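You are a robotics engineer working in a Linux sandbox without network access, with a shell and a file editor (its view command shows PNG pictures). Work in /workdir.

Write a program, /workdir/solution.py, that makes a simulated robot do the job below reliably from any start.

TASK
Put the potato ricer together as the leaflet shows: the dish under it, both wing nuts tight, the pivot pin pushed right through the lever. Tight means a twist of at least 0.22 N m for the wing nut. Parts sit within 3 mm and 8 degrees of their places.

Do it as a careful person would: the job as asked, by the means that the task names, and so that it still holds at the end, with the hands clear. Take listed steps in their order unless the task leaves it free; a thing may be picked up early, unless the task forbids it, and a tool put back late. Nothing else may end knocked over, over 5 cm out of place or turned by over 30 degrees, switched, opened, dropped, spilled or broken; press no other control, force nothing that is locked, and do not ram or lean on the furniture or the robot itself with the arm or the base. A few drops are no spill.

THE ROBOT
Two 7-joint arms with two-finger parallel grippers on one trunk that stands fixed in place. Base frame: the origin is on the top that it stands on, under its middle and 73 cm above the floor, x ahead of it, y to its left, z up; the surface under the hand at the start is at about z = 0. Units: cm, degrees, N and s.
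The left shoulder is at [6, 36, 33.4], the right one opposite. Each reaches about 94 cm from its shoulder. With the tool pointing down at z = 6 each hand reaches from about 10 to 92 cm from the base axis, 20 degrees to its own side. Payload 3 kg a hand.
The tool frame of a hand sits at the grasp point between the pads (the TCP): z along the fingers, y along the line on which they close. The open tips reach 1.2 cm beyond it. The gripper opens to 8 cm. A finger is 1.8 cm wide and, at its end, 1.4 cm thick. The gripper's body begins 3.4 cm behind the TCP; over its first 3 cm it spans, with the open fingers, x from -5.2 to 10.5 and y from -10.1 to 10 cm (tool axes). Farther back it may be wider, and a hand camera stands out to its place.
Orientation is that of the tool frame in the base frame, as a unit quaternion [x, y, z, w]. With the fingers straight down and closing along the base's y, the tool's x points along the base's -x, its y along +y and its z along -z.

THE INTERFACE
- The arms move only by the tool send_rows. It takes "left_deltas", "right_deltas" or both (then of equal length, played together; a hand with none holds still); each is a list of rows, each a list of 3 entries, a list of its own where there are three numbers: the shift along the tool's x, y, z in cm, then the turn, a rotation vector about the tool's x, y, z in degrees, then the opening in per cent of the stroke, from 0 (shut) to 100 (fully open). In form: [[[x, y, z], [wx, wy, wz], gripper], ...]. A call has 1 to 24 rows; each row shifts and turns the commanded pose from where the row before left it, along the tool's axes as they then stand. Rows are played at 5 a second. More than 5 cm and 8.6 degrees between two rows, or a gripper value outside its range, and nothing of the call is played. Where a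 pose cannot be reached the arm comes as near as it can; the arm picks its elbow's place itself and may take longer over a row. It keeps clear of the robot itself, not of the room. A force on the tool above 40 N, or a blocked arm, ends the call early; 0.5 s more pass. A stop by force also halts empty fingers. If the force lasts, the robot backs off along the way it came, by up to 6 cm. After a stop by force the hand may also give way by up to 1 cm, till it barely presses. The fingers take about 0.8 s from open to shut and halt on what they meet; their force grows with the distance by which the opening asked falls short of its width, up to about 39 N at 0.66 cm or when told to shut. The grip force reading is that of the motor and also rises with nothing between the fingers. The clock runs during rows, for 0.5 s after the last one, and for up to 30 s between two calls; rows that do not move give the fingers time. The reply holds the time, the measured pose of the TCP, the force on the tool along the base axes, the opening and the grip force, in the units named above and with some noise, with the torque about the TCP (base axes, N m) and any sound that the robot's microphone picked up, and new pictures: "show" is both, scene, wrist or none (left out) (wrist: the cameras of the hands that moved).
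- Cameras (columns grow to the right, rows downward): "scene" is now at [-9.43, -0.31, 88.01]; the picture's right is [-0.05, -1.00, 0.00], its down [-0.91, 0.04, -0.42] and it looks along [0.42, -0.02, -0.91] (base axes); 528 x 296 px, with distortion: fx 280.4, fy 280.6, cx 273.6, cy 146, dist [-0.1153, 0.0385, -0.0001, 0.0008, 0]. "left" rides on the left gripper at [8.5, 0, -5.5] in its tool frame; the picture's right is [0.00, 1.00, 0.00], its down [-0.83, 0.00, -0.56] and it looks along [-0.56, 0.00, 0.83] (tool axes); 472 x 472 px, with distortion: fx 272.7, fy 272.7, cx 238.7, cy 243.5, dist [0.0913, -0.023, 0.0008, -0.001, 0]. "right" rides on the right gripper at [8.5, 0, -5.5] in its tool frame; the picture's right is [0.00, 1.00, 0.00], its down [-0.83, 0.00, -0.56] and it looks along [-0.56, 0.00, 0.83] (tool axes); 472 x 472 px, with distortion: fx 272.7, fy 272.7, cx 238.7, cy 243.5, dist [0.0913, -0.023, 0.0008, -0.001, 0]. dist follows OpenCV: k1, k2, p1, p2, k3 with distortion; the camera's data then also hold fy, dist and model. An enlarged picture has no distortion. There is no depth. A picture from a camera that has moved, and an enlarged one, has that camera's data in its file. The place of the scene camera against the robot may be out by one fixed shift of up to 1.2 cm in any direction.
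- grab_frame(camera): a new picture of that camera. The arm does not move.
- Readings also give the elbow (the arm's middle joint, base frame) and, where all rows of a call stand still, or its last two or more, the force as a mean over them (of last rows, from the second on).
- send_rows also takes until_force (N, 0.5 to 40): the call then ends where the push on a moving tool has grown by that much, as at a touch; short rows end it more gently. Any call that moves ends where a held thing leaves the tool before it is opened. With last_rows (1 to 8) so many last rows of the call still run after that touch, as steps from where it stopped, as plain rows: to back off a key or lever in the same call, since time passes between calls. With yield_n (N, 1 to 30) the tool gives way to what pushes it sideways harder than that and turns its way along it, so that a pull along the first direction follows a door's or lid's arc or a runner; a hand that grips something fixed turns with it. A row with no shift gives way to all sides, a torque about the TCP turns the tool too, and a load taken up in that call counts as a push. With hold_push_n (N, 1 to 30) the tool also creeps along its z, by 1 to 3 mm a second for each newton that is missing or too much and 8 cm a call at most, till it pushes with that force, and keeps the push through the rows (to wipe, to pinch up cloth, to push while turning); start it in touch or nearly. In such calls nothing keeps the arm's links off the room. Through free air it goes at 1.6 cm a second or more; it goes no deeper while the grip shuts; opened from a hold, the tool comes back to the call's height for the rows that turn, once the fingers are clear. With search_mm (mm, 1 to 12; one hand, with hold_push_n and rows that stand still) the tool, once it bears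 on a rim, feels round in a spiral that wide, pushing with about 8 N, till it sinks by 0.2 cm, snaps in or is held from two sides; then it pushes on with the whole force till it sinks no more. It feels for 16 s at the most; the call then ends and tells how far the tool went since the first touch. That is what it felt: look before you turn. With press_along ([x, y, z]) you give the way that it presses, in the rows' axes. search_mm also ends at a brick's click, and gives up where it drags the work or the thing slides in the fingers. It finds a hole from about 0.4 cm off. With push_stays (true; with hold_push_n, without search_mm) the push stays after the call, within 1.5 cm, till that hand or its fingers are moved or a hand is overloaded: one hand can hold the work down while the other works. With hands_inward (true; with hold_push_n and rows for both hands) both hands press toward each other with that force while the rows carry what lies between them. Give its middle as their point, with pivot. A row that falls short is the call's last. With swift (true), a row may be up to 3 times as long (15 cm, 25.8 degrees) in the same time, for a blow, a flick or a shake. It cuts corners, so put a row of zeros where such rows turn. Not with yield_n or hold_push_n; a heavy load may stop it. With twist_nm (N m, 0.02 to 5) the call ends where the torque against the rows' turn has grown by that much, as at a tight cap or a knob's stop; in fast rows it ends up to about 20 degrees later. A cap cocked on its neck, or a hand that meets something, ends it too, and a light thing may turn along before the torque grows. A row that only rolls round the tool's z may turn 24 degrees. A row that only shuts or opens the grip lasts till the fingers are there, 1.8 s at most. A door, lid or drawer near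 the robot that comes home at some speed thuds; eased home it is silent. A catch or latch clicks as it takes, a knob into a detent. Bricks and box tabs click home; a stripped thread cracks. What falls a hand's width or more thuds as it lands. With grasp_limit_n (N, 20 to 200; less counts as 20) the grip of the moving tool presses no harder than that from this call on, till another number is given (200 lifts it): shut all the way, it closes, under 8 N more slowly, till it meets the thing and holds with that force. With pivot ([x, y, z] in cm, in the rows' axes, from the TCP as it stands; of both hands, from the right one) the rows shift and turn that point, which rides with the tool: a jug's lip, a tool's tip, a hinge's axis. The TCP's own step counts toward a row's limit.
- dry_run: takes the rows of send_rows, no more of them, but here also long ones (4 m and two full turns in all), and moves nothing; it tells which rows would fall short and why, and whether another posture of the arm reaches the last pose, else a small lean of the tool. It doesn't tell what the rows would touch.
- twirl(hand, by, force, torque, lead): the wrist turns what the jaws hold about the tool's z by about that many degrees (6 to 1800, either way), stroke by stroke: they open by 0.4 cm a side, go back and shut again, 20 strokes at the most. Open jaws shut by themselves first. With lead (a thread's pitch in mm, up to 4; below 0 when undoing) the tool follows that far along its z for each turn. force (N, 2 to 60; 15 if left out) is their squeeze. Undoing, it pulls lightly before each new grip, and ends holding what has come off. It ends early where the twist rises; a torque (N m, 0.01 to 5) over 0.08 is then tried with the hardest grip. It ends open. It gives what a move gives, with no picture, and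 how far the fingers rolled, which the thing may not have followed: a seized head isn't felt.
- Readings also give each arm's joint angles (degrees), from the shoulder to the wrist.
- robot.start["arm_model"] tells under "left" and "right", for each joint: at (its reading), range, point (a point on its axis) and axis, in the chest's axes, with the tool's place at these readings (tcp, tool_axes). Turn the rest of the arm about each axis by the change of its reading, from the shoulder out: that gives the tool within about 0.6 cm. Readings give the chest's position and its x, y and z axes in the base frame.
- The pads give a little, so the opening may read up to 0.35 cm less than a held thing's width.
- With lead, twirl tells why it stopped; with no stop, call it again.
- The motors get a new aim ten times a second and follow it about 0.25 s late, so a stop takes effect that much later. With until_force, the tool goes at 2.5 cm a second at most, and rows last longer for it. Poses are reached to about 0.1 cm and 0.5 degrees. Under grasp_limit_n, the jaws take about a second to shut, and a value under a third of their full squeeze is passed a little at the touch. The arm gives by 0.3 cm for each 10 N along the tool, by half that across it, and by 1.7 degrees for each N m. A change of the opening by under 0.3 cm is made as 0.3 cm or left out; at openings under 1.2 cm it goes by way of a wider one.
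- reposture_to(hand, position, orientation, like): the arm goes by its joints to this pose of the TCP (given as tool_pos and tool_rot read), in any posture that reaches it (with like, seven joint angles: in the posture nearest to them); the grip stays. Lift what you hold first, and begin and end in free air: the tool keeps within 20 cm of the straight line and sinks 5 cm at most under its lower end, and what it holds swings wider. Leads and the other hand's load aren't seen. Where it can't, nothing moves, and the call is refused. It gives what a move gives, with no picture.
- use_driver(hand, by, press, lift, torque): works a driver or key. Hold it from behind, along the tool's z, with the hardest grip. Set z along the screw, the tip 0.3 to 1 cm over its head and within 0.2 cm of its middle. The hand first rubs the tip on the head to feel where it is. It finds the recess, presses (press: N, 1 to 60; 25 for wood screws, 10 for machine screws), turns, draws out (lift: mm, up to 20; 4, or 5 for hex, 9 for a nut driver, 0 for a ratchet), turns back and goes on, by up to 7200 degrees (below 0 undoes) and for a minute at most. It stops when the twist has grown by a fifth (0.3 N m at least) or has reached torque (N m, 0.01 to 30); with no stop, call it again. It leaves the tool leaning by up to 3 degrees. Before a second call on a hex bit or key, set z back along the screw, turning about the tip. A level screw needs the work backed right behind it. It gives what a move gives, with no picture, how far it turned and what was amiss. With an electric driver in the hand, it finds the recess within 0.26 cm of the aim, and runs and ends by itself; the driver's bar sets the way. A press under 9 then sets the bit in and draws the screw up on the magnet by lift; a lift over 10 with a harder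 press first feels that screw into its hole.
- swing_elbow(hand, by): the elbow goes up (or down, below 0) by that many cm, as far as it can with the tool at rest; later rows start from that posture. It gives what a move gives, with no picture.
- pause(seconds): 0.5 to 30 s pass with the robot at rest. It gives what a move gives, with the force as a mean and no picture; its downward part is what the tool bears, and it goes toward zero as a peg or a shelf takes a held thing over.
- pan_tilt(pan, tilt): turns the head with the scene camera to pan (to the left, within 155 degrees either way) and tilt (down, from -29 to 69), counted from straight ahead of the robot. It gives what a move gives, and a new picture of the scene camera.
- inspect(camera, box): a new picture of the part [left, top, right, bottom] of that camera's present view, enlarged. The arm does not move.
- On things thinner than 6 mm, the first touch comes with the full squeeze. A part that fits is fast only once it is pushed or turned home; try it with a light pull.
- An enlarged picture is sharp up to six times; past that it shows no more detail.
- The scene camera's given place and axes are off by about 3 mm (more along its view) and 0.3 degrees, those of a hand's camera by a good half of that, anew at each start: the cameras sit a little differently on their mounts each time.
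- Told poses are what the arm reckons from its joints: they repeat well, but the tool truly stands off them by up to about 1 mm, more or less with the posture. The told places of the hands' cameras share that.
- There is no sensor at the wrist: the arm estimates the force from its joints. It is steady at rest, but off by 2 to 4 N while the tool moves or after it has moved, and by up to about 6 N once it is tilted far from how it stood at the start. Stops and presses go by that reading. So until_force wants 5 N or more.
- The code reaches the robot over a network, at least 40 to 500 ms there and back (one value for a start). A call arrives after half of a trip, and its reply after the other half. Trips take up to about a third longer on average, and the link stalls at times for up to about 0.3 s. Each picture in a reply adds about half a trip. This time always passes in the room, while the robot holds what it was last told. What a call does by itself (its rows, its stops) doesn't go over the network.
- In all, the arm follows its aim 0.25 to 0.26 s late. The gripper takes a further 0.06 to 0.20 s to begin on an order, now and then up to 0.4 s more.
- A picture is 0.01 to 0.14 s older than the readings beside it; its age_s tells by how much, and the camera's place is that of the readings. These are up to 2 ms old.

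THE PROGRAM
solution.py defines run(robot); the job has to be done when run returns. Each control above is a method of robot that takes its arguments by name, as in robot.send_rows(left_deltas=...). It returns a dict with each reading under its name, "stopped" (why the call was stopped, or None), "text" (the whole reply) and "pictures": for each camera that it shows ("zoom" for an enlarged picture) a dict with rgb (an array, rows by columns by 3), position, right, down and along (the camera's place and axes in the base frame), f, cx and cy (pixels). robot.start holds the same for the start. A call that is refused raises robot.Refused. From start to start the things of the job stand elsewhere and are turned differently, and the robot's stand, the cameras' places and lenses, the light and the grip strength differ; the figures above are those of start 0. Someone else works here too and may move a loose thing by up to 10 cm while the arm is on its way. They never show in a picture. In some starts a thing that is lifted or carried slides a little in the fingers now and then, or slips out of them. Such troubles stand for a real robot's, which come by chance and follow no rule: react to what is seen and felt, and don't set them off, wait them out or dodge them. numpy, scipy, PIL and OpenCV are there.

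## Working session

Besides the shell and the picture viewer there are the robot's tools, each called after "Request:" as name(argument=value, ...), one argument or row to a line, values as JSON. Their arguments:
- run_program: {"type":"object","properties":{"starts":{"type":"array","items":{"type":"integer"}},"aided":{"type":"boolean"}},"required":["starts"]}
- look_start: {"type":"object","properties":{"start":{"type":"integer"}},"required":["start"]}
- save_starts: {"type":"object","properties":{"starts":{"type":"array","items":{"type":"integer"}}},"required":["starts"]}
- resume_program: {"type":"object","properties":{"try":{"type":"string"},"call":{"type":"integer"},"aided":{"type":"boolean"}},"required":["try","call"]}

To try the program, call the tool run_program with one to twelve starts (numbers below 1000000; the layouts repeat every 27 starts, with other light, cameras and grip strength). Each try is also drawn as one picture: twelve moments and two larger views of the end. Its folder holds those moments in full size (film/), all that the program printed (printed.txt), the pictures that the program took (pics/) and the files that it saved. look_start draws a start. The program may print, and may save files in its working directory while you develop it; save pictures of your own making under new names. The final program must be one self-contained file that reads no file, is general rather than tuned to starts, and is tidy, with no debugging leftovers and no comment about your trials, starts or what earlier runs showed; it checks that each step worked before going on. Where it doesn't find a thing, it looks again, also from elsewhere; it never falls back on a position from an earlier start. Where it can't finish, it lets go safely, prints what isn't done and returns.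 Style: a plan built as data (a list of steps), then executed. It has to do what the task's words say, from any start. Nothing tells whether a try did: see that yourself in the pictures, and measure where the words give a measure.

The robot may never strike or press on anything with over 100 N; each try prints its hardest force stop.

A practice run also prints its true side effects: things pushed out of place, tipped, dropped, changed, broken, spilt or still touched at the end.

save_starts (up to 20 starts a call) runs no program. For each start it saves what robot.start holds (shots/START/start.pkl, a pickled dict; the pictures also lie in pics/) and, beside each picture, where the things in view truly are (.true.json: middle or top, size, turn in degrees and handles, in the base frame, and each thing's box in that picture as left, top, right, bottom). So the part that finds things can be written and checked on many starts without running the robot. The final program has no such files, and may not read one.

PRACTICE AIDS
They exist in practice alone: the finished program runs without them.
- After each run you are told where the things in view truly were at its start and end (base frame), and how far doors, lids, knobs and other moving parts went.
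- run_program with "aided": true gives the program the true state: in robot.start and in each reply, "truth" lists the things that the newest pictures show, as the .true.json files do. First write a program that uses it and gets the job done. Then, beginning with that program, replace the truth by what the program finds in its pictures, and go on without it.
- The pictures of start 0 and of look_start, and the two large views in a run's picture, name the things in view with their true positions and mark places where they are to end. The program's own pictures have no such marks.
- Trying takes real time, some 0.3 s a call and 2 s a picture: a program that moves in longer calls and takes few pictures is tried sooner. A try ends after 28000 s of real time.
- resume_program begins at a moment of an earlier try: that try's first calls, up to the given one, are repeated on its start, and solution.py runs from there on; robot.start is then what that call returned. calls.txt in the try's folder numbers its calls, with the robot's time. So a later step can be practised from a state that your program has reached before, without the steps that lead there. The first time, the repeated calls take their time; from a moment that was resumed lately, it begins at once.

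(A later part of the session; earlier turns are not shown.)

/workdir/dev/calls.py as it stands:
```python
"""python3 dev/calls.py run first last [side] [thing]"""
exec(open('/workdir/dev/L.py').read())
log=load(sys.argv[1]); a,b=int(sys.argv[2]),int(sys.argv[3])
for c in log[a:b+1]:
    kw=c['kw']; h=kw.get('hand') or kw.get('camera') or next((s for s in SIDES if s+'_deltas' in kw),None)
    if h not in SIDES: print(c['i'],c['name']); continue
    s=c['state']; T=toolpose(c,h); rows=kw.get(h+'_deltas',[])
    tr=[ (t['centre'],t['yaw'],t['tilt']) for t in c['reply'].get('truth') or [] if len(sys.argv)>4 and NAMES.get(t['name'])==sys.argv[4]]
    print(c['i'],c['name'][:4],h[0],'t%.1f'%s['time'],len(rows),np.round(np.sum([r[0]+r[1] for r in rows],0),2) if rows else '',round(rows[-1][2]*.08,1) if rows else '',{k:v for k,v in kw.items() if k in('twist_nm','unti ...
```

Request:
run_program(
  starts=[100,101,102,103,104,105,106,107,108,109],
  aided=true,
)

```text
start 100: the program ran to its end; ended at 961 s after 553 calls; force stops 0; side effects: none; picture: runs/046_start100/film.png
truly, at the start (base frame, cm): ricer stand middle [22.8, -19.0, 9.2], turned -105.0 degrees; mash dish middle [12.1, 0.0, 2.2], turned -74.0 degrees; spacer tube middle [18.0, 10.0, 2.8], turned -124.0 degrees; spacer tube middle [28.6, 14.9, 2.8], turned -97.0 degrees; ricer cradle middle [37.7, 6.3, 0.5], turned -97.0 degrees; ricing sieve middle [38.9, -10.3, 1.0], turned -82.0 degrees; ricer barrel middle [40.9, -21.7, 3.0], turned -84.0 degrees; ricer plunger middle [42.6, -35.4, 5.5], turned -73.0 degrees; ricer bridge middle [25.0, -40.4, 2.4], turned -93.0 degrees; ricer lever middle [40.1, -53.9, 0.9], turned -84.0 degrees; pivot pin middle [34.8, -45.8,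 1.0], turned -100.0 degrees; wing nut middle [26.0, 25.0, 1.0], turned -120.0 degrees; wing nut middle [41.1, -43.4, 1.0], turned -82.0 degrees; ricer leaflet middle [59.4, -24.4, 13.3], turned -87.0 degrees; green lid knob middle [23.5, -67.5, 1.7], turned -180.0 degrees; short vented board middle [41.5, -80.5, 3.2], turned -90.0 degrees
truly, at the end (base frame, cm): ricer stand middle [28.0, 1.5, 9.2], turned -109.0 degrees; mash dish middle [28.1, 1.5, 3.7], turned 177.0 degrees; spacer tube middle [25.7, -5.1, 4.3], turned -153.0 degrees; spacer tube middle [30.3, 8.2, 4.3], turned -90.0 degrees; ricer cradle middle [28.0, 1.6, 7.5], turned 71.0 degrees; ricing sieve middle [28.0, 1.5, 8.4], turned -71.0 degrees; ricer barrel middle [28.0, 1.5, 10.7], turned -73.0 degrees; ricer plunger middle [28.0, 1.5, 13.2], turned -43.0 degrees; ricer bridge middle [28.2, 1.4, 18.2], turned -109.0 degrees; ricer lever middle [24.1, 2.8, 19.5], turned -108.0 degrees; pivot pin middle [32.3, -1.2, 19.4], turned -109.0 degrees; wing nut middle [30.2, 8.1, 17.8], turned -150.0 degrees; wing nut middle [25.7, -5.1, 17.8], turned 37.0 degrees
While trying to slide the cradle down the posts: the cradle was not seen between the fingers.
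While trying to put the bridge on the posts: no free way for the left arm.
The potato ricer is put together.

start 101: the program ran to its end; ended at 1194 s after 629 calls; force stops 0; side effects: none; picture: runs/046_start101/film.png
truly, at the start (base frame, cm): ricer stand middle [21.9, 34.2, 9.2], turned -88.0 degrees; spacer tube middle [32.0, 61.1, 2.8], turned -87.0 degrees; spacer tube middle [31.2, 54.2, 2.8], turned -96.0 degrees; ricer cradle middle [40.8, 57.5, 0.5], turned -86.0 degrees; ricing sieve middle [36.9, 41.8, 1.0], turned -107.0 degrees; ricer barrel middle [37.4, 25.7, 3.0], turned -103.0 degrees; ricer plunger middle [35.3, 14.4, 5.5], turned -116.0 degrees; ricer bridge middle [14.1, 13.0, 2.4], turned -110.0 degrees; ricer lever middle [27.3, -4.6, 0.9], turned -65.0 degrees; pivot pin middle [27.5, 13.9, 1.0], turned -81.0 degrees; wing nut middle [49.4, 11.2, 1.0], turned -82.0 degrees; ricer leaflet middle [57.6, 41.2, 13.3], turned -90.0 degrees; short vented board middle [45.5, -30.5, 3.2], turned -90.0 degrees; short vented board middle [41.5, -30.5, 3.2], turned -90.0 degrees
truly, at the end (base frame, cm): ricer stand middle [28.4, -2.1, 9.2], turned -78.0 degrees; mash dish middle [28.5, -2.1, 3.7], turned -147.0 degrees; spacer tube middle [29.9, -9.0, 4.3], turned 178.0 degrees; spacer tube middle [27.0, 4.8, 4.3], turned 164.0 degrees; ricer cradle middle [28.4, -2.1, 7.5], turned 102.0 degrees; ricing sieve middle [28.4, -2.1, 8.4], turned -123.0 degrees; ricer barrel middle [28.4, -2.1, 10.7], turned -1.0 degrees; ricer plunger middle [28.4, -2.1, 13.2], turned -71.0 degrees; ricer bridge middle [28.7, -2.1, 18.2], turned -78.0 degrees; ricer lever middle [24.5, -3.0, 19.5], turned -78.0 degrees; pivot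 pin middle [33.6, -2.2, 19.4], turned -78.0 degrees; wing nut middle [29.9, -8.9, 17.8], turned 70.0 degrees; wing nut middle [27.0, 4.8, 17.8], turned -113.0 degrees
While trying to put the plunger in the barrel: the plunger slipped out of the right hand.
While trying to put the bridge on the posts: the stand was not seen where it was thought to be.
The potato ricer is put together.

start 102: the program ran to its end; ended at 1146 s after 635 calls; force stops 0; side effects: none; picture: runs/046_start102/film.png
truly, at the start (base frame, cm): ricer stand middle [17.3, -21.6, 9.2], turned -95.0 degrees; mash dish middle [12.8, -1.4, 2.2], turned -94.0 degrees; spacer tube middle [13.8, 7.2, 2.8], turned -118.0 degrees; spacer tube middle [22.7, 0.9, 2.8], turned -67.0 degrees; ricer cradle middle [31.8, 1.2, 0.5], turned -94.0 degrees; ricing sieve middle [35.9, -13.9, 1.0], turned -89.0 degrees; ricer barrel middle [38.2, -27.7, 3.0], turned -118.0 degrees; ricer plunger middle [36.0, -39.6, 5.5], turned -94.0 degrees; ricer lever middle [27.1, -61.9, 0.9], turned -126.0 degrees; pivot pin middle [34.6, -50.5, 1.0], turned -97.0 degrees; wing nut middle [17.1, 13.7, 1.0], turned -116.0 degrees; wing nut middle [45.5, -49.8, 1.0], turned -97.0 degrees; ricer leaflet middle [55.2, -20.5, 13.3], turned -92.0 degrees
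truly, at the end (base frame, cm): ricer stand middle [28.0, 1.9, 9.2], turned -132.0 degrees; mash dish middle [28.2, 1.8, 3.7], turned -66.0 degrees; spacer tube middle [32.7, 7.1, 4.3], turned -153.0 degrees; spacer tube middle [23.4, -3.4, 4.3], turned 4.0 degrees; ricer cradle middle [28.0, 1.9, 7.5], turned -132.0 degrees; ricing sieve middle [27.9, 1.9, 8.4], turned -21.0 degrees; ricer barrel middle [27.9, 1.8, 10.7], turned 108.0 degrees; ricer plunger middle [28.0, 1.8, 13.2], turned 34.0 degrees; ricer bridge middle [28.2, 1.7, 18.2], turned -132.0 degrees; ricer lever middle [25.0, 4.6, 19.5], turned -131.0 degrees; pivot pin middle [31.0, -2.3, 19.4], turned -131.0 degrees; wing nut middle [32.7, 7.1, 17.8], turned -165.0 degrees; wing nut middle [23.4, -3.4, 17.8], turned 18.0 degrees
While trying to put the bridge on the posts: the fingers met something on the way to the bridge.
The potato ricer is put together.

start 103: the program ran to its end; ended at 1078 s after 600 calls; force stops 0; side effects: none; picture: runs/046_start103/film.png
truly, at the start (base frame, cm): ricer stand middle [21.2, -31.6, 9.2], turned -95.0 degrees; mash dish middle [20.1, -11.1, 2.2], turned -87.0 degrees; spacer tube middle [10.2, -2.1, 2.8], turned -81.0 degrees; spacer tube middle [19.1, 2.8, 2.8], turned -71.0 degrees; ricer cradle middle [32.6, -5.6, 0.5], turned -91.0 degrees; ricing sieve middle [36.2, -23.3, 1.0], turned -111.0 degrees; ricer barrel middle [35.8, -37.2, 3.0], turned -107.0 degrees; ricer plunger middle [34.6, -50.2, 5.5], turned -60.0 degrees; ricer lever middle [19.2, -72.4, 0.9], turned -80.0 degrees; pivot pin middle [32.0, -62.6, 1.0], turned -122.0 degrees; wing nut middle [13.5, 3.3, 1.0], turned -127.0 degrees; wing nut middle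 [51.0, -50.9, 1.0], turned -105.0 degrees; ricer leaflet middle [55.5, -23.2, 13.3], turned -91.0 degrees
truly, at the end (base frame, cm): ricer stand middle [28.9, 1.0, 9.2], turned -104.0 degrees; mash dish middle [29.0, 1.0, 3.7], turned -91.0 degrees; spacer tube middle [27.2, -5.8, 4.3], turned -80.0 degrees; spacer tube middle [30.6, 7.8, 4.3], turned -144.0 degrees; ricer cradle middle [28.9, 0.9, 7.5], turned -104.0 degrees; ricing sieve middle [28.9, 1.0, 8.4], turned -77.0 degrees; ricer barrel middle [28.9, 0.9, 10.7], turned 169.0 degrees; ricer plunger middle [28.9, 0.9, 13.2], turned -45.0 degrees; ricer bridge middle [29.2, 0.9, 18.2], turned -104.0 degrees; ricer lever middle [25.0, 1.9, 19.5], turned -103.0 degrees; pivot pin middle [33.5, -1.4, 19.4], turned -104.0 degrees; wing nut middle [30.7, 7.8, 17.8], turned -136.0 degrees; wing nut middle [27.2, -5.8, 17.8], turned 38.0 degrees
While trying to slide the cradle down the posts: the fingers did not close properly on the cradle.
While trying to put the bridge on the posts: the bridge slipped out of the right hand.
The potato ricer is put together.

start 104: the program ran to its end; ended at 1062 s after 602 calls; force stops 0; side effects: none; picture: runs/046_start104/film.png
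truly, at the start (base frame, cm): ricer stand middle [24.2, -30.9, 9.2], turned -80.0 degrees; mash dish middle [7.9, -20.1, 2.2], turned -109.0 degrees; spacer tube middle [13.9, -5.8, 2.8], turned -119.0 degrees; spacer tube middle [17.1, 0.8, 2.8], turned -57.0 degrees; ricer cradle middle [34.5, -3.4, 0.5], turned -107.0 degrees; ricing sieve middle [38.1, -19.5, 1.0], turned -92.0 degrees; ricer barrel middle [38.6, -36.5, 3.0], turned -85.0 degrees; ricer plunger middle [31.7, -47.4, 5.5], turned -69.0 degrees; ricer lever middle [27.8, -70.9, 0.9], turned -86.0 degrees; wing nut middle [22.2, 4.7, 1.0], turned -64.0 degrees; wing nut middle [40.4, -60.0, 1.0], turned -79.0 degrees; ricer leaflet middle [54.7, -28.9, 13.3], turned -90.0 degrees
truly, at the end (base frame, cm): ricer stand middle [27.9, 1.4, 9.2], turned -100.0 degrees; mash dish middle [27.9, 1.4, 3.7], turned -130.0 degrees; spacer tube middle [26.7, -5.5, 4.3], turned -99.0 degrees; spacer tube middle [29.0, 8.3, 4.3], turned -35.0 degrees; ricer cradle middle [27.9, 1.4, 7.5], turned -100.0 degrees; ricing sieve middle [27.9, 1.4, 8.4], turned -150.0 degrees; ricer barrel middle [27.8, 1.4, 10.7], turned -170.0 degrees; ricer plunger middle [27.9, 1.4, 13.2], turned -68.0 degrees; ricer bridge middle [28.1, 1.3, 18.2], turned -100.0 degrees; ricer lever middle [23.9, 2.1, 19.5], turned -99.0 degrees; pivot pin middle [32.6, -0.6, 19.4], turned -99.0 degrees; wing nut middle [29.1, 8.3, 17.8], turned 43.0 degrees; wing nut middle [26.7, -5.5, 17.8], turned 47.0 degrees
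While trying to put the sieve in the cradle: the sieve slipped out of the left hand.
The potato ricer is put together.

start 105: the program ran to its end; ended at 1019 s after 581 calls; force stops 0; side effects: none; picture: runs/046_start105/film.png
truly, at the start (base frame, cm): ricer stand middle [25.6, 33.4, 9.2], turned -97.0 degrees; mash dish middle [23.9, 52.8, 2.2], turned -86.0 degrees; spacer tube middle [19.3, 62.9, 2.8], turned -57.0 degrees; ricer cradle middle [41.1, 60.3, 0.5], turned -83.0 degrees; ricing sieve middle [39.9, 44.1, 1.0], turned -61.0 degrees; ricer barrel middle [40.3, 26.1, 3.0], turned -94.0 degrees; ricer plunger middle [39.4, 13.8, 5.5], turned -73.0 degrees; ricer bridge middle [15.6, 11.7, 2.4], turned -79.0 degrees; ricer lever middle [25.1, -6.3, 0.9], turned -77.0 degrees; pivot pin middle [30.5, 13.0, 1.0], turned -117.0 degrees; wing nut middle [18.5, 68.8, 1.0], turned -92.0 degrees; wing nut middle [44.3, 1.9, 1.0], turned -81.0 degrees; ricer leaflet middle [59.4, 31.4, 13.3], turned -92.0 degrees
truly, at the end (base frame, cm): ricer stand middle [26.6, -1.3, 9.2], turned -87.0 degrees; mash dish middle [26.7, -1.4, 3.7], turned -152.0 degrees; spacer tube middle [26.3, 5.7, 4.3], turned 173.0 degrees; spacer tube middle [27.1, -8.3, 4.3], turned -143.0 degrees; ricer cradle middle [26.6, -1.3, 7.5], turned -87.0 degrees; ricing sieve middle [26.6, -1.4, 8.4], turned -109.0 degrees; ricer barrel middle [26.6, -1.4, 10.7], turned -122.0 degrees; ricer plunger middle [26.7, -1.4, 13.2], turned -101.0 degrees; ricer bridge middle [26.9, -1.4, 18.2], turned -87.0 degrees; ricer lever middle [22.6, -1.5, 19.5], turned -86.0 degrees; pivot pin middle [31.7, -2.2, 19.4], turned -87.0 degrees; wing nut middle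 [27.0, -8.3, 17.8], turned 61.0 degrees; wing nut middle [26.2, 5.7, 17.8], turned -123.0 degrees
The potato ricer is put together.

start 106: the program ran to its end; ended at 1127 s after 598 calls; force stops 0; side effects: none; picture: runs/046_start106/film.png
truly, at the start (base frame, cm): ricer stand middle [24.7, 33.2, 9.2], turned -64.0 degrees; mash dish middle [23.0, 53.3, 2.2], turned -100.0 degrees; spacer tube middle [32.4, 56.1, 2.8], turned -75.0 degrees; ricer cradle middle [41.0, 60.3, 0.5], turned -87.0 degrees; ricing sieve middle [41.6, 39.3, 1.0], turned -82.0 degrees; ricer barrel middle [40.8, 26.8, 3.0], turned -87.0 degrees; ricer plunger middle [36.2, 14.8, 5.5], turned -103.0 degrees; ricer bridge middle [19.2, 10.8, 2.4], turned -84.0 degrees; ricer lever middle [35.2, -6.5, 0.9], turned -88.0 degrees; pivot pin middle [46.1, 16.0, 1.0], turned -72.0 degrees; wing nut middle [32.3, 66.1, 1.0], turned -113.0 degrees; wing nut middle [49.1, 5.6, 1.0], turned -92.0 degrees; ricer leaflet middle [58.5, 42.1, 13.3], turned -88.0 degrees
truly, at the end (base frame, cm): ricer stand middle [30.0, -0.9, 9.2], turned -82.0 degrees; mash dish middle [30.1, -0.9, 3.7], turned 177.0 degrees; spacer tube middle [31.0, -7.8, 4.3], turned 98.0 degrees; spacer tube middle [28.9, 6.0, 4.3], turned -154.0 degrees; ricer cradle middle [29.9, -0.9, 7.5], turned 98.0 degrees; ricing sieve middle [30.0, -0.9, 8.4], turned -144.0 degrees; ricer barrel middle [30.0, -0.9, 10.7], turned -113.0 degrees; ricer plunger middle [30.0, -0.9, 13.2], turned -105.0 degrees; ricer bridge middle [30.2, -0.8, 18.2], turned -81.0 degrees; ricer lever middle [26.0, -1.5, 19.5], turned -81.0 degrees; pivot pin middle [35.1, -1.3, 19.4], turned -81.0 degrees; wing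 nut middle [31.0, -7.8, 17.8], turned 62.0 degrees; wing nut middle [29.0, 6.1, 17.8], turned -116.0 degrees
While trying to put on the first wing nut: the nut slipped out of the right hand.
The potato ricer is put together.

start 107: the program ran to its end; ended at 1164 s after 589 calls; force stops 0; side effects: none; picture: runs/046_start107/film.png
truly, at the start (base frame, cm): ricer stand middle [24.8, -15.3, 9.2], turned -81.0 degrees; mash dish middle [15.1, 3.1, 2.2], turned -75.0 degrees; spacer tube middle [16.4, 16.3, 2.8], turned -64.0 degrees; spacer tube middle [25.3, 14.7, 2.8], turned -103.0 degrees; ricer cradle middle [40.3, 9.9, 0.5], turned -95.0 degrees; ricing sieve middle [37.8, -5.0, 1.0], turned -90.0 degrees; ricer barrel middle [40.6, -23.3, 3.0], turned -112.0 degrees; ricer plunger middle [37.9, -34.3, 5.5], turned -110.0 degrees; ricer bridge middle [23.0, -37.0, 2.4], turned -93.0 degrees; ricer lever middle [32.6, -55.1, 0.9], turned -95.0 degrees; pivot pin middle [35.4, -43.5, 1.0], turned -68.0 degrees; wing nut middle [28.9, 20.4, 1.0], turned -97.0 degrees; wing nut middle [45.9, -45.5, 1.0], turned -48.0 degrees; ricer leaflet middle [57.9, -7.5, 13.3], turned -92.0 degrees; green lid knob middle [23.5, -67.5, 1.7], turned -180.0 degrees; short vented board middle [37.5, -80.5, 3.2], turned -90.0 degrees
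truly, at the end (base frame, cm): ricer stand middle [26.4, 1.4, 9.2], turned -96.0 degrees; mash dish middle [26.6, 1.5, 3.7], turned 170.0 degrees; spacer tube middle [25.6, -5.5, 4.3], turned -1.0 degrees; spacer tube middle [27.2, 8.4, 4.3], turned -158.0 degrees; ricer cradle middle [26.4, 1.5, 7.5], turned -96.0 degrees; ricing sieve middle [26.5, 1.4, 8.4], turned -46.0 degrees; ricer barrel middle [26.4, 1.5, 10.7], turned -90.0 degrees; ricer plunger middle [26.4, 1.5, 13.2], turned -7.0 degrees; ricer bridge middle [26.6, 1.4, 18.2], turned -96.0 degrees; ricer lever middle [22.4, 1.9, 19.5], turned -97.0 degrees; pivot pin middle [31.2, -0.3, 19.4], turned -96.0 degrees; wing nut middle [27.2, 8.4, 17.8], turned -146.0 degrees; wing nut middle [25.6, -5.5, 17.8], turned 49.0 degrees
While trying to slide the cradle down the posts: the cradle does not go down to its seat.
While trying to put the bridge on the posts: no free way for the left arm.
While trying to put the bridge on the posts: no free way for the left arm.
The potato ricer is put together.

start 108: the program ran to its end; ended at 1150 s after 613 calls; force stops 0; side effects: none; picture: runs/046_start108/film.png
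truly, at the start (base frame, cm): ricer stand middle [26.8, -16.4, 9.2], turned -37.0 degrees; mash dish middle [15.9, -2.1, 2.2], turned -45.0 degrees; spacer tube middle [4.1, 7.5, 2.8], turned -63.0 degrees; spacer tube middle [13.2, 9.7, 2.8], turned -33.0 degrees; ricer cradle middle [24.3, 13.8, 0.5], turned -34.0 degrees; ricing sieve middle [34.8, 0.4, 1.0], turned -61.0 degrees; ricer barrel middle [45.5, -5.1, 3.0], turned -43.0 degrees; ricer plunger middle [55.5, -16.3, 5.5], turned -49.0 degrees; ricer bridge middle [42.5, -31.4, 2.4], turned -57.0 degrees; ricer lever middle [62.2, -38.8, 0.9], turned -66.0 degrees; pivot pin middle [51.5, -24.0, 1.0], turned -54.0 degrees; wing nut middle [5.0, 13.8, 1.0], turned -20.0 degrees; wing nut middle [63.8, -19.3, 1.0], turned -51.0 degrees; ricer leaflet middle [59.2, 4.9, 13.3], turned -44.0 degrees; green lid knob middle [64.4, -52.3, 1.7], turned -135.0 degrees
truly, at the end (base frame, cm): ricer stand middle [28.5, -16.9, 9.2], turned -38.0 degrees; mash dish middle [28.7, -16.9, 3.7], turned -3.0 degrees; spacer tube middle [34.0, -21.2, 4.3], turned -83.0 degrees; spacer tube middle [23.0, -12.6, 4.3], turned -2.0 degrees; ricer cradle middle [28.4, -17.0, 7.5], turned -38.0 degrees; ricing sieve middle [28.5, -17.0, 8.4], turned -19.0 degrees; ricer barrel middle [28.5, -16.9, 10.7], turned -63.0 degrees; ricer plunger middle [28.5, -17.0, 13.2], turned -48.0 degrees; ricer bridge middle [28.6, -16.7, 18.2], turned -38.0 degrees; ricer lever middle [26.0, -20.0, 19.5], turned -38.0 degrees; pivot pin middle [32.4, -13.7, 19.4], turned -39.0 degrees; wing nut middle [23.0, -12.6, 17.8], turned 111.0 degrees; wing nut middle [34.0, -21.2, 17.8], turned 113.0 degrees
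While trying to slip on the first spacer: the spacer slipped out of the right hand.
While trying to put the pivot pin in: the pin slipped out of the left hand.
While trying to put the pivot pin in: the pin slipped out of the right hand.
The potato ricer is put together.

start 109: the program ran to its end; ended at 1043 s after 589 calls; force stops 1, the hardest at 40 N; side effects: none; picture: runs/046_start109/film.png
truly, at the start (base frame, cm): ricer stand middle [21.9, -23.8, 9.2], turned -95.0 degrees; mash dish middle [14.4, -2.2, 2.2], turned -111.0 degrees; spacer tube middle [9.2, 11.3, 2.8], turned -101.0 degrees; spacer tube middle [15.0, 12.1, 2.8], turned -61.0 degrees; ricer cradle middle [34.0, 2.7, 0.5], turned -93.0 degrees; ricing sieve middle [34.7, -13.4, 1.0], turned -91.0 degrees; ricer barrel middle [38.7, -26.5, 3.0], turned -105.0 degrees; ricer plunger middle [35.3, -38.4, 5.5], turned -79.0 degrees; pivot pin middle [31.9, -50.3, 1.0], turned -66.0 degrees; wing nut middle [14.2, 17.7, 1.0], turned -98.0 degrees; wing nut middle [37.1, -48.9, 1.0], turned -78.0 degrees; ricer leaflet middle [54.8, -20.0, 13.3], turned -91.0 degrees
truly, at the end (base frame, cm): ricer stand middle [29.4, -1.3, 9.2], turned -117.0 degrees; mash dish middle [29.4, -1.3, 3.7], turned -48.0 degrees; spacer tube middle [26.3, -7.5, 4.3], turned -57.0 degrees; spacer tube middle [32.5, 4.9, 4.3], turned -97.0 degrees; ricer cradle middle [29.4, -1.3, 7.5], turned 63.0 degrees; ricing sieve middle [29.5, -1.4, 8.4], turned 169.0 degrees; ricer barrel middle [29.6, -1.3, 10.7], turned -143.0 degrees; ricer plunger middle [29.5, -1.3, 13.2], turned -136.0 degrees; ricer bridge middle [29.6, -1.4, 18.2], turned -117.0 degrees; ricer lever middle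 [25.8, 0.5, 19.5], turned -116.0 degrees; pivot pin middle [33.4, -4.5, 19.4], turned -116.0 degrees; wing nut middle [32.5, 5.0, 17.8], turned -150.0 degrees; wing nut middle [26.3, -7.5, 17.8], turned 33.0 degrees
While trying to put the bridge on the posts: the right hand was held up.
While trying to put the pivot pin in: the pin was not seen between the fingers.
The potato ricer is put together.
```

View /workdir/runs/046_start102/film.png

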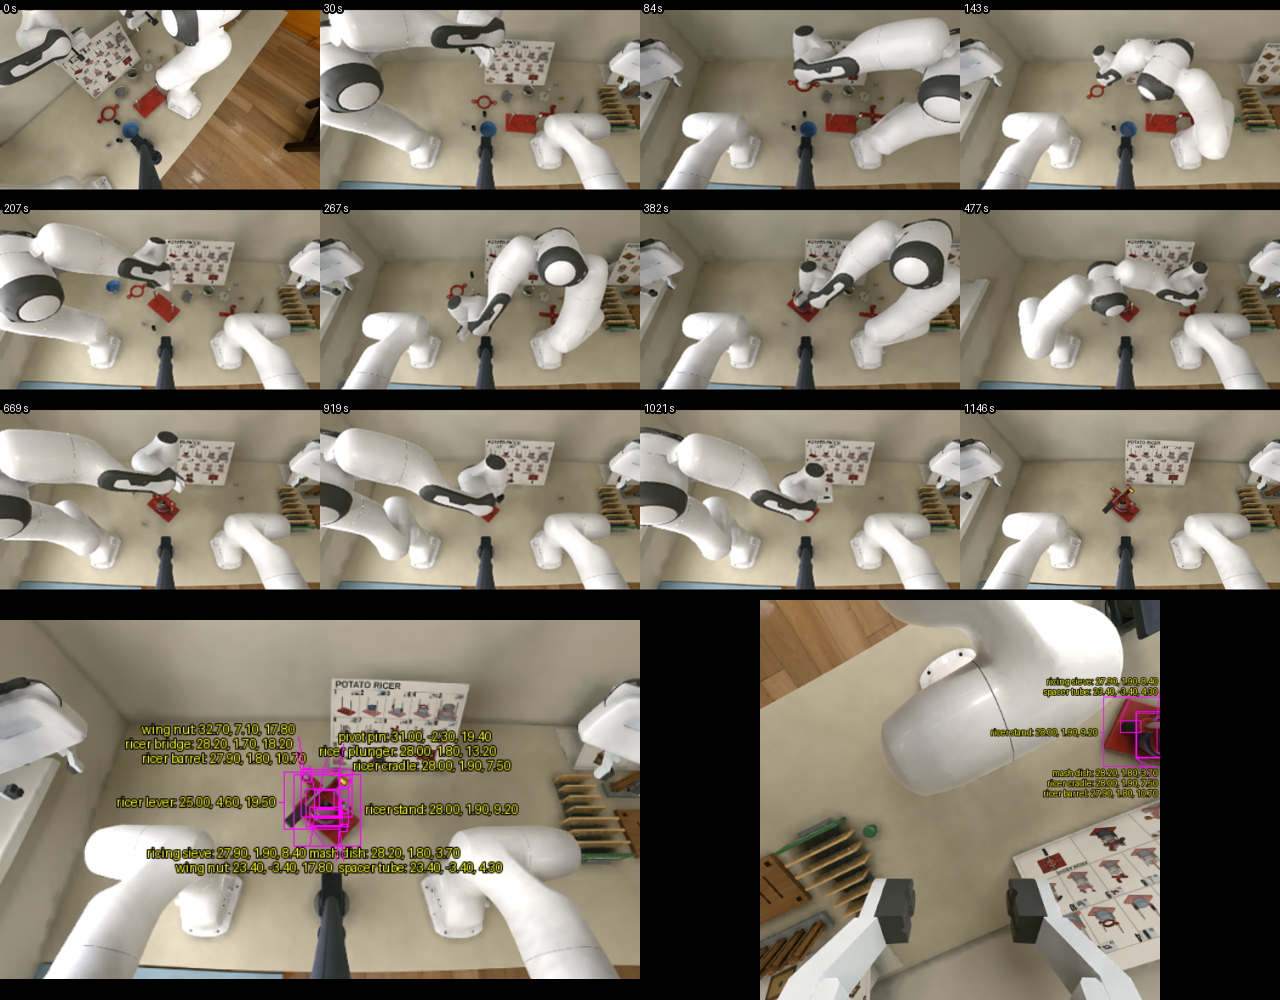

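```bash
cd /workdir; cp -r dev/src tmp/src_046; for s in 100 101 107 109 102; do echo "#### $s"; grep -n -B9 -A6 "^While" runs/046_start$s/dbg.txt | cut -c1-190; done
```

```text
#### 100
84-   held spacer 0.69 err [ 0.03 -0.11  0.06]  tilt 0.7/0 #155 cpu 93
85-   #156 send_rows  heard: thud
86-seat spacer [-0.04 -0.01  0.18 -0.16 -0.28  0.01] 0.51
87-perched spacer [-0.11 -0.01  0.51 -0.14 -0.57 -0.01] 0.52
88-   seated spacer 0.51 err [ 0.02 -0.07  0.  ]  tilt 0.0/0 #158 cpu 94
89-== 6 slide the cradle down the posts 239.3 #158 cpu 94
90-plan cradle right 8.9 0.0
91-   located cradle 0.82 err [-1.04 -0.03  0.  ] yaw 0.5 tilt 0.0/0 #162 cpu 96
92-there cradle [ 0.3   0.39 -0.36  0.17  0.5   0.19] 0.06 #165 cpu 96
93:While trying to slide the cradle down the posts: the cradle was not seen between the fingers.
94-plan cradle left 9.8 0.0
95-not located cradle 0.02
96-identify cradle 0.66@59,11/0 0.66@59,11/0 0.52@59,11/180
97-   located cradle 0.86 err [-0.09  0.01  0.  ] yaw -0.0 tilt 0.0/0 #186 cpu 103
98-plan cradle right 14.5 0.0
99-   located cradle 0.86 err [-0.06 -0.11  0.  ] yaw 0.1 tilt 0.0/0 #191 cpu 104
--
159-guide barrel [-0.03  0.02  0.01  0.02 -0.03  0.  ] 0.69
160-   stand stand 0.69 err [ 0.13 -0.05  0.  ] yaw 0.6 tilt 0.0/0 #265 cpu 154
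161-lower plunger -0.02 [-0.06 -0.   -0.02] [-0.7, -0.4, 3.3] #267 cpu 154
162-hold plunger [ 0.   -0.   -0.    0.03 -0.02  0.02] 0.85
163-   held plunger 0.85 err [ 0.04 -0.07 -0.01]  tilt 0.1/0 #268 cpu 155
164-seat plunger [-0.07 -0.01 -0.02 -0.07  0.11  0.  ] 0.74
165-   seated plunger 0.74 err [ 0.13 -0.05  0.  ]  tilt 0.0/0 #271 cpu 155
166-== 10 put the bridge on the posts 441.0 #271 cpu 155
167-plan bridge left 50.1 2.0
168:While trying to put the bridge on the posts: no free way for the left arm.
169-plan bridge right 57.2 4.0
170-   located bridge 0.71 err [0.03 0.01 0.  ] yaw 0.2 tilt 0.0/0 #277 cpu 163
171-there bridge [ 0.01  0.03  0.05  0.52  0.04 -0.04] 0.67 #280 cpu 164
172-grip bridge 2.37 42.3
173-hold bridge [-0.05  0.   -0.08  0.09  0.54  0.09] 0.76
174-   held bridge 0.76 err [0.11 0.01 0.08] yaw 0.3 tilt 0.5/0 #283 cpu 164
#### 101
168-   held barrel 0.74 err [ 0.01 -0.02  0.  ]  tilt 0.5/0 #282 cpu 146
169-seat barrel [ 0.07 -0.02 -0.05  0.26 -0.5   0.02] 0.81
170-   seated barrel 0.81 err [0.03 0.09 0.  ]  tilt 0.0/0 #285 cpu 146
171-== 9 put the plunger in the barrel 537.0 #285 cpu 146
172-plan plunger right 8.2 2.0
173-   located plunger 0.85 err [0.04 0.05 0.  ]  tilt 0.0/0 #289 cpu 152
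174-there plunger [-0.03  0.01  0.02  0.08  0.15  0.  ] 0.85 #292 cpu 152
175-grip plunger 1.15 38.3
176-   #294 send_rows stopped in row 5 (right hand): the held thing left the tool; the commanded pose is now the 
177:While trying to put the plunger in the barrel: the plunger slipped out of the right hand.
178-identify plunger 0.43@44,12/0
179-   located plunger 0.81 err [-0.    0.02  0.  ]  tilt 0.0/0 #307 cpu 160
180-plan plunger right 7.3 2.0
181-   located plunger 0.84 err [ 0.04 -0.01  0.  ]  tilt 0.0/0 #310 cpu 166
182-there plunger [-0.06 -0.03  0.01 -0.03  0.09 -0.  ] 0.83 #313 cpu 166
183-grip plunger 1.15 37.6
--
199-there bridge [ 0.01 -0.03 -0.06  0.33  0.25 -0.26] 0.7 #335 cpu 172
200-grip bridge 2.37 38.1
201-hold bridge [-0.03  0.   -0.01  0.32 -0.26  0.08] 0.7
202-   held bridge 0.70 err [-0.12  0.02  0.06] yaw -0.5 tilt 0.4/0 #338 cpu 175
203-hold bridge [-0.01 -0.01  0.03  0.4   0.58  0.21] 0.68
204-   held bridge 0.68 err [ 0.12 -0.06  0.19] yaw -0.7 tilt 0.5/1 #342 cpu 177
205-guide posts [-0.01  0.17  0.11 -0.01 -0.    0.23] 0.28
206-whole [-0.19  0.17 -0.14 -0.06  0.02  1.4 ] 0.3
207-identify stand 0.54@28,-2/0 0.54@28,-2/0 0.23@28,-2/0
208:While trying to put the bridge on the posts: the stand was not seen where it was thought to be.
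209-hold bridge [-0.02  0.02  0.01 -0.17 -0.22 -0.11] 0.67
210-   held bridge 0.67 err [ 0.07 -0.11  0.3 ] yaw -0.0 tilt 0.7/1 #362 cpu 185
211-guide posts [ 0.    0.04  0.09 -0.   -0.01 -0.16] 0.3
212-whole [-0.    0.04  0.07 -0.01 -0.01 -0.05] 0.33
213-   #366 send_rows stopped in row 13 (left hand): the force on the tool changed by as much as was asked; the  
214-lower bridge 0.03 [-0.04 -0.08  0.03] [0.4, 1.1, -2.9] #366 cpu 186
#### 107
111-   held cradle 0.78 err [-0.04  0.02  1.03] yaw 0.0 tilt 5.9/6 #183 cpu 127
112-hold cradle [ 0.   -0.    0.01  0.07  0.11 -0.14] 0.81
113-   held cradle 0.81 err [-0.03 -0.02  0.99] yaw 0.2 tilt 5.3/5 #185 cpu 132
114-guide posts [-0.05  0.06  0.02 -0.    0.03  0.1 ] 0.5
115-   stand stand 0.50 err [ 0.29 -0.03  0.  ] yaw -1.5 tilt 0.0/0 #186 cpu 132
116-   #188 send_rows stopped in row 6 (right hand): the force on the tool changed by as much as was asked; the  
117-eased False [-1.5, -2.7, -0.5] #188 cpu 132
118-hold cradle [ 0.14 -0.02  0.05 -2.42 -7.04 -1.23] 0.74
119-   held cradle 0.74 err [-0.08  0.02  1.34] yaw 0.5 tilt 7.5/7 #189 cpu 137
120:While trying to slide the cradle down the posts: the cradle does not go down to its seat.
121-hold cradle [ 0.    0.01  0.02  2.02 -1.89 -1.57] 0.75
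122-   held cradle 0.75 err [-0.03 -0.02  0.43] yaw 0.2 tilt 1.9/2 #194 cpu 145
123-lower cradle -0.1 [-0.    0.01 -0.1 ] [0.7, -0.6, 1.4] #196 cpu 145
124-aside cradle [40. 24.] 0 #198 cpu 145
125-plan cradle right 9.4 0.0
126-   located cradle 0.83 err [0.01 0.06 0.  ] yaw -0.2 tilt 0.0/0 #202 cpu 147
--
193-seat plunger [ 0.05 -0.06  0.04 -0.2   0.06 -0.  ] 0.71
194-   seated plunger 0.71 err [-0.02  0.09  0.  ]  tilt 0.0/0 #285 cpu 199
195-== 10 put the bridge on the posts 543.2 #285 cpu 199
196-plan bridge left 46.2 2.0
197-   located bridge 0.69 err [ 0.   -0.03  0.  ] yaw 0.1 tilt 0.0/0 #296 cpu 205
198-there bridge [-0.01  0.04  0.03  0.42  0.2  -0.04] 0.7 #299 cpu 205
199-grip bridge 2.36 33.3
200-hold bridge [ 0.02  0.01  0.01  0.37  0.56 -0.04] 0.79
201-   held bridge 0.79 err [0.01 0.   0.05] yaw -0.1 tilt 0.6/0 #302 cpu 205
202:While trying to put the bridge on the posts: no free way for the left arm.
203:While trying to put the bridge on the posts: no free way for the left arm.
204-hold bridge [ 0.01  0.   -0.   -0.02  0.06  0.02] 0.77
205-   held bridge 0.77 err [0.04 0.   0.03] yaw -0.5 tilt 0.3/0 #310 cpu 256
206-guide posts [ 0.06  0.11  0.05 -0.    0.04  0.06] 0.64
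207-   stand stand 0.64 err [0.08 0.02 0.  ] yaw 0.5 tilt 0.0/0 #311 cpu 256
208-   #313 send_rows stopped in row 5 (left hand): the force on the tool changed by as much as was asked; the c 
209-lower bridge 2.58 [0.08 0.01 2.58] [0.4, 0.4, -2.0] #313 cpu 256
#### 109
177-plan bridge None inf None
178-plan bridge None inf None
179-plan bridge right 78.3 28.0
180-   located bridge 0.79 err [ 0.06 -0.04  0.  ] yaw -0.1 tilt 0.0/0 #265 cpu 153
181-there bridge [ 0.03 -0.02  0.01  0.64  0.37  0.16] 0.8 #268 cpu 153
182-grip bridge 2.58 30.0
183-hold bridge [  0.14  -0.02   0.89   0.49 -57.97  -0.17] 0.74
184-   held bridge 0.74 err [-0.1  -1.86  7.49] yaw 1.2 tilt 58.2/60 #271 cpu 165
185-   #274 send_rows stopped in row 6 (right hand): the force on the tool passed its limit at 40 N (the reading 
186:While trying to put the bridge on the posts: the right hand was held up.
187-   #280 send_rows stopped in row 9 (right hand): the force on the tool changed by as much as was asked; the  
188-lower bridge 0.13 [-0.02  0.03  0.13] [-3.1, -0.4, 0.3] #280 cpu 167
189-aside bridge [42. 18.] 0 #282 cpu 167
190-plan bridge left 13.1 2.0
191-   located bridge 0.79 err [-0.04 -0.11  0.  ] yaw -0.4 tilt 0.0/0 #288 cpu 168
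192-there bridge [-0.01 -0.    0.07  0.39 -0.1  -0.07] 0.73 #291 cpu 168
--
298-== 16 line up the eye of the lever 946.9 #527 cpu 226
299-guide bridge [ 0.02 -0.01  0.   -0.02 -0.01 -0.03] 0.73
300-   stand stand 0.73 err [0.   0.01 0.  ] yaw 0.4 tilt 0.0/0 #531 cpu 227
301-lever [ 0.02 -0.01  0.   -0.   -0.    0.29] 0.72
302-   lever lever 0.72 err [-0.04 -0.02  0.  ] yaw 0.4 tilt 0.0/0 #532 cpu 227
303-== 17 put the pivot pin in 950.6 #532 cpu 227
304-plan pin right 29.5 2.0
305-   located pin 0.74 err [ 0.07 -0.06  0.  ] yaw 0.2 tilt 0.0/0 #536 cpu 228
306-there pin [-0.28 -0.15  0.3   0.32 -1.13 -0.23] -0.0 #539 cpu 228
307:While trying to put the pivot pin in: the pin was not seen between the fingers.
308-plan pin right 40.5 2.0
309-not located pin 0.01
310-identify pin 0.20@39,-56/0 0.20@39,-56/0 0.17@40,-58/0
311-   located pin 0.66 err [ 0.02 -0.04  0.  ] yaw 0.3 tilt 0.0/0 #560 cpu 233
312-plan pin right 24.7 2.0
313-   located pin 0.76 err [ 0.06 -0.12  0.  ] yaw 0.5 tilt 0.0/0 #563 cpu 235
#### 102
196-hold bridge [-0.12 -0.02 -0.07 -0.79 -0.74  0.04] 0.74
197-   held bridge 0.74 err [ 0.05 -0.05  0.15] yaw 0.3 tilt 0.9/1 #310 cpu 175
198-   #312 REFUSED reposture_to it found no way there; nothing moved
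199-   #318 send_rows stopped in row 9 (right hand): the force on the tool changed by as much as was asked; the  
200-lower bridge 0.04 [ 0.03 -0.02  0.04] [0.8, -2.9, -2.3] #318 cpu 182
201-aside bridge [ 30. -22.] 0 #320 cpu 182
202-plan bridge left 12.9 2.0
203-   located bridge 0.63 err [0.55 1.09 0.  ] yaw -0.7 tilt 0.0/0 #328 cpu 185
204-   #330 send_rows stopped in row 18 (left hand): the force on the tool changed by as much as was asked; the  
205:While trying to put the bridge on the posts: the fingers met something on the way to the bridge.
206-plan bridge left 10.0 2.0
207-not located bridge 0.27
208-identify bridge 0.58@28,-27/0 0.45@28,-27/0 0.25@28,-27/0
209-   located bridge 0.69 err [ 0.11 -0.04  0.  ] yaw -0.6 tilt 0.0/0 #351 cpu 190
210-plan bridge left 14.3 2.0
211-   located bridge 0.79 err [ 0.04 -0.    0.  ] yaw -0.5 tilt 0.0/0 #356 cpu 191
```

```bash
cd /workdir; python3 dev/calls.py 046_start109 266 283 bridge 2>&1 | cut -c1-220; echo; python3 dev/calls.py 046_start102 318 331 bridge 2>&1 | cut -c1-220; sed -n 100,120p runs/046_start107/dbg.txt | cut -c1-170
```

```text
266 send r t456.6 1 [-0.11 -0.01 -0.04  0.2  -0.35 -0.37] 4.4  -> [ 20.43 -51.75  10.31] yaw 88 tilt 29.6 w 4.44 0.0 F [-0.9, -0.3, -0.8] M [0.11, -0.14, -0.06]  [([21.1, -44.4, 2.4], -92.0, 0)]
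267 send r t460.8 18 [-4.22  0.11  7.43  0.03  0.41  0.01] 4.4 {'until_force': 10} -> [ 20.63 -51.69   1.74] yaw 88 tilt 29.8 w 4.44 0.2 F [-2.6, -1.9, -1.7] M [0.1, -0.37, -0.04]  [([21.1, -44.4, 2.4], -92.0, 0)]
268 insp r t460.8 0    -> [ 20.63 -51.69   1.74] yaw 88 tilt 29.8 w 4.44 0.2 F [-2.6, -1.9, -1.7] M [0.1, -0.37, -0.04]  [([21.1, -44.4, 2.4], -92.0, 0)]
269 send r t462.5 1 [0. 0. 0. 0. 0. 0.] 0.0  -> [ 20.61 -51.72   1.75] yaw 88 tilt 29.8 w 2.58 30.0 F [-2.3, -2.0, 1.8] M [0.05, -0.41, -0.07]  [([21.1, -44.4, 2.4], -92.0, 0)]
270 send r t464.9 9 [ 11.57  -0.01 -20.17   0.     0.     0.  ] 0.0  -> [ 20.65 -51.76  25.03] yaw 88 tilt 29.7 w 2.52 29.2 F [-2.7, 0.7, -3.4] M [-0.05, -0.25, -0.19]  [([21.1, -46.6, 18.6], -92.0, 56)]
271 insp r t464.9 0    -> [ 20.65 -51.76  25.03] yaw 88 tilt 29.7 w 2.52 29.2 F [-2.7, 0.7, -3.4] M [-0.05, -0.25, -0.19]  [([21.1, -47.0, 18.3], -92.0, 60)]
272 repo r t480.6 0    -> [ 46.7  -12.81  43.74] yaw 145 tilt 9.6 w 2.58 29.6 F [-0.5, -0.3, -2.8] M [-0.14, -0.1, -0.04]  [([45.7, -12.5, 35.4], 35.0, 89)]
273 repo r t482.5 0    -> [44.99 16.67 24.97] yaw 133 tilt 29.9 w 2.58 28.6 F [0.6, -0.3, -3.6] M [-0.04, -0.02, -0.02]  [([42.5, 19.7, 17.5], -47.0, 68)]
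274 send r t484.1 6 [-8.6  -0.07 14.9   0.04  0.1  -0.03] 0.0  -> [45.01 16.62 15.86] yaw 132 tilt 30.0 w 2.58 28.7 F [-0.3, -0.2, -3.1] M [0.01, 0.08, -0.01] stopped in row 6 (right hand): the force [([42.5, 19.7, 8.8],
275 send r t485.5 4 [ 4.56 -0.02 -7.92  0.    0.    0.  ] 0.0  -> [44.97 16.61 25.02] yaw 132 tilt 30.0 w 2.58 29.0 F [0.5, -1.9, -3.6] M [-0.08, 0.04, -0.05]  [([42.5, 19.7, 17.9], -47.0, 67)]
276 repo r t490.9 0    -> [36.91 16.72 23.78] yaw -59 tilt 14.9 w 2.58 28.9 F [-2.1, -0.1, -2.6] M [-0.01, -0.34, 0.09]  [([38.6, 16.3, 15.8], -163.0, 87)]
277 repo r t492.6 0    -> [34.7  18.2  24.98] yaw -2 tilt 29.9 w 2.58 28.8 F [-3.2, -0.2, -2.7] M [0.17, -0.38, 0.25]  [([38.5, 17.8, 17.8], 178.0, 68)]
278 send r t494.4 6 [-8.61  0.03 14.91  0.18  0.09 -0.26] 0.0  -> [34.81 18.12  7.76] yaw -1 tilt 30.3 w 2.58 28.8 F [-2.5, -1.4, -0.3] M [0.16, -0.48, 0.28]  [([41.9, 17.7, 5.4], 179.0, 22)]
279 send r t495.8 4 [-2.1  -0.05  3.4  -0.36 -0.27  0.42] 0.0  -> [34.7  18.15  3.74] yaw -2 tilt 29.8 w 2.58 28.5 F [-1.8, -1.1, -0.1] M [0.19, -0.31, 0.17]  [([41.8, 17.7, 3.4], 179.0, 7)]
280 send r t498.5 9 [-1.11 -0.02  1.93  0.05  0.2  -0.18] 0.0 {'until_force': 7.0} -> [34.68 18.2   1.89] yaw -1 tilt 29.8 w 2.58 28.7 F [-3.1, -0.4, 0.3] M [0.12, -0.5, 0.31] stopped in row 9 (right hand): the force [([
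281 send r t499.4 1 [0. 0. 0. 0. 0. 0.] 4.4  -> [34.68 18.2   1.89] yaw -1 tilt 29.8 w 4.38 0.1 F [-2.9, -0.5, 0.0] M [-0.01, -0.44, 0.3]  [([41.7, 17.8, 2.4], 179.0, 0)]
282 send r t501.0 4 [ 1.99 -0.   -3.47  0.    0.    0.  ] 4.4  -> [34.64 18.19  5.95] yaw -1 tilt 29.8 w 4.38 0.0 F [-3.5, -0.3, -0.1] M [0.0, -0.58, 0.23]  [([41.7, 17.8, 2.4], 179.0, 0)]
283 send r t503.5 7 [  9.47  -0.01 -16.53   0.     0.     0.  ] 4.4  -> [34.53 18.18 24.97] yaw -1 tilt 29.8 w 4.38 0.0 F [-3.4, -0.7, -1.3] M [0.08, -0.5, 0.2]  [([41.7, 17.8, 2.4], 179.0, 0)]

318 send r t581.4 9 [-1.61  0.01  1.59  0.05 -0.03  0.07] 0.0 {'until_force': 7.0} -> [ 29.4  -26.58   1.81] yaw 82 tilt 45.2 w 2.57 31.7 F [0.8, -2.9, -2.3] M [0.21, 0.34, 0.29] stopped in row 9 (right hand): the force 
319 send r t582.3 1 [0. 0. 0. 0. 0. 0.] 4.4  -> [ 29.4  -26.58   1.82] yaw 82 tilt 45.2 w 4.37 0.0 F [1.2, -3.1, 0.0] M [0.33, 0.43, 0.21]  [([30.3, -22.2, 2.4], -98.0, 0)]
320 send r t583.7 4 [ 2.84 -0.02 -2.82  0.    0.    0.  ] 4.4  -> [ 29.31 -26.58   5.83] yaw 82 tilt 45.2 w 4.37 0.0 F [2.6, -2.2, -2.5] M [0.45, 0.24, 0.41]  [([30.3, -22.2, 2.4], -98.0, 0)]
321 send r t585.2 2 [ 1.38 -0.01 -1.37  0.    0.    0.  ] 4.4  -> [ 29.31 -26.55   7.75] yaw 82 tilt 45.2 w 4.37 0.1 F [0.9, -0.4, -1.0] M [0.06, 0.04, 0.27]  [([30.3, -22.2, 2.4], -98.0, 0)]
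322 repo r t589.3 0    -> [49.65 -3.99 49.36] yaw 136 tilt 63.3 w 4.37 0.2 F [0.9, -0.9, -1.5] M [0.13, 0.31, 0.09]  [([30.3, -22.2, 2.4], -98.0, 0)]
323 repo r t591.6 0    -> [53.25 10.18 43.4 ] yaw 177 tilt 46.9 w 4.37 0.0 F [2.2, -1.3, -0.8] M [0.03, 0.36, 0.32]  [([30.3, -22.2, 2.4], -98.0, 0)]
324 repo r t595.3 0    -> [ 11.58 -43.18  53.8 ] yaw 154 tilt 16.2 w 4.37 0.0 F [0.6, -1.5, -0.6] M [0.35, 0.16, 0.16]  [([30.3, -22.2, 2.4], -98.0, 0)]
325 repo l t598.4 0    -> [38.2  -7.03 35.19] yaw 179 tilt 11.0 w 3.36 0.1 F [-1.5, 0.2, 1.2] M [0.1, -0.17, -0.06]  [([30.3, -22.2, 2.4], -98.0, 0)]
326 repo l t599.7 0    -> [ 27.25 -21.7   24.89] yaw 172 tilt 15.1 w 3.36 0.1 F [0.1, 0.8, 0.8] M [-0.08, 0.03, -0.02]  [([30.3, -22.2, 2.4], -98.0, 0)]
327 send l t601.3 5 [-3.74  0.08 14.1   0.21 -0.11  0.14] 4.2  -> [ 27.23 -21.62  10.45] yaw 172 tilt 14.9 w 4.15 0.0 F [-0.3, -0.4, 1.4] M [-0.02, -0.21, -0.18]  [([29.7, -23.2, 2.4], -99.0, 0)]
328 insp l t601.3 0    -> [ 27.23 -21.62  10.45] yaw 172 tilt 14.9 w 4.15 0.0 F [-0.3, -0.4, 1.4] M [-0.02, -0.21, -0.18]  [([28.8, -24.9, 2.4], -99.0, 0)]
329 send l t602.5 1 [ 0.69 -1.78  0.34 -0.57  0.15  1.74] 4.2  -> [ 26.23 -23.28  10.3 ] yaw 170 tilt 15.0 w 4.15 0.0 F [0.1, -0.2, 2.0] M [0.12, 0.01, -0.11]  [([27.8, -26.7, 2.4], -102.0, 0)]
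330 send l t606.9 18 [-2.25  0.    8.35  0.02  0.01 -0.15] 4.2 {'until_force': 10} -> [ 26.18 -23.31   2.35] yaw 170 tilt 15.0 w 4.18 0.1 F [-1.0, -1.2, 3.8] M [-0.02, -0.17, -0.04] stopped in row 18 (left hand): the for
331 send l t608.0 1 [0. 0. 0. 0. 0. 0.] 6.2  -> [ 26.18 -23.28   2.34] yaw 170 tilt 15.0 w 6.17 0.1 F [-1.1, -0.5, 2.0] M [0.03, -0.17, -0.04]  [([27.8, -26.8, 2.4], -101.0, 0)]
hold cradle [ 0.14 -0.02  0.   -2.02 -5.68 -0.56] 0.81
   held cradle 0.81 err [-0.01 -0.02  1.  ] yaw 0.6 tilt 6.1/6 #176 cpu 113
hold cradle [ 0.05  0.   -0.09 -0.68 -0.13 -0.18] 0.81
   held cradle 0.81 err [-0.05 -0.04  1.04] yaw 0.7 tilt 6.4/6 #177 cpu 117
hold cradle [-0.02  0.01  0.01 -0.09  0.66 -0.39] 0.79
   held cradle 0.79 err [-0.09 -0.01  1.01] yaw 0.0 tilt 5.7/6 #179 cpu 122
guide posts [-0.    0.03  0.02 -0.03  0.03 -0.96] 0.43
   stand stand 0.43 err [ 0.22 -0.07  0.  ] yaw -1.6 tilt 0.0/0 #180 cpu 122
   #182 send_rows stopped in row 5 (right hand): the force on the tool changed by as much as was asked; the  
eased False [0.9, -0.5, -0.6] #182 cpu 122
hold cradle [ 0.07 -0.02  0.1  -1.17 -5.41 -0.22] 0.78
   held cradle 0.78 err [-0.04  0.02  1.03] yaw 0.0 tilt 5.9/6 #183 cpu 127
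hold cradle [ 0.   -0.    0.01  0.07  0.11 -0.14] 0.81
   held cradle 0.81 err [-0.03 -0.02  0.99] yaw 0.2 tilt 5.3/5 #185 cpu 132
guide posts [-0.05  0.06  0.02 -0.    0.03  0.1 ] 0.5
   stand stand 0.50 err [ 0.29 -0.03  0.  ] yaw -1.5 tilt 0.0/0 #186 cpu 132
   #188 send_rows stopped in row 6 (right hand): the force on the tool changed by as much as was asked; the  
eased False [-1.5, -2.7, -0.5] #188 cpu 132
hold cradle [ 0.14 -0.02  0.05 -2.42 -7.04 -1.23] 0.74
   held cradle 0.74 err [-0.08  0.02  1.34] yaw 0.5 tilt 7.5/7 #189 cpu 137
While trying to slide the cradle down the posts: the cradle does not go down to its seat.
```

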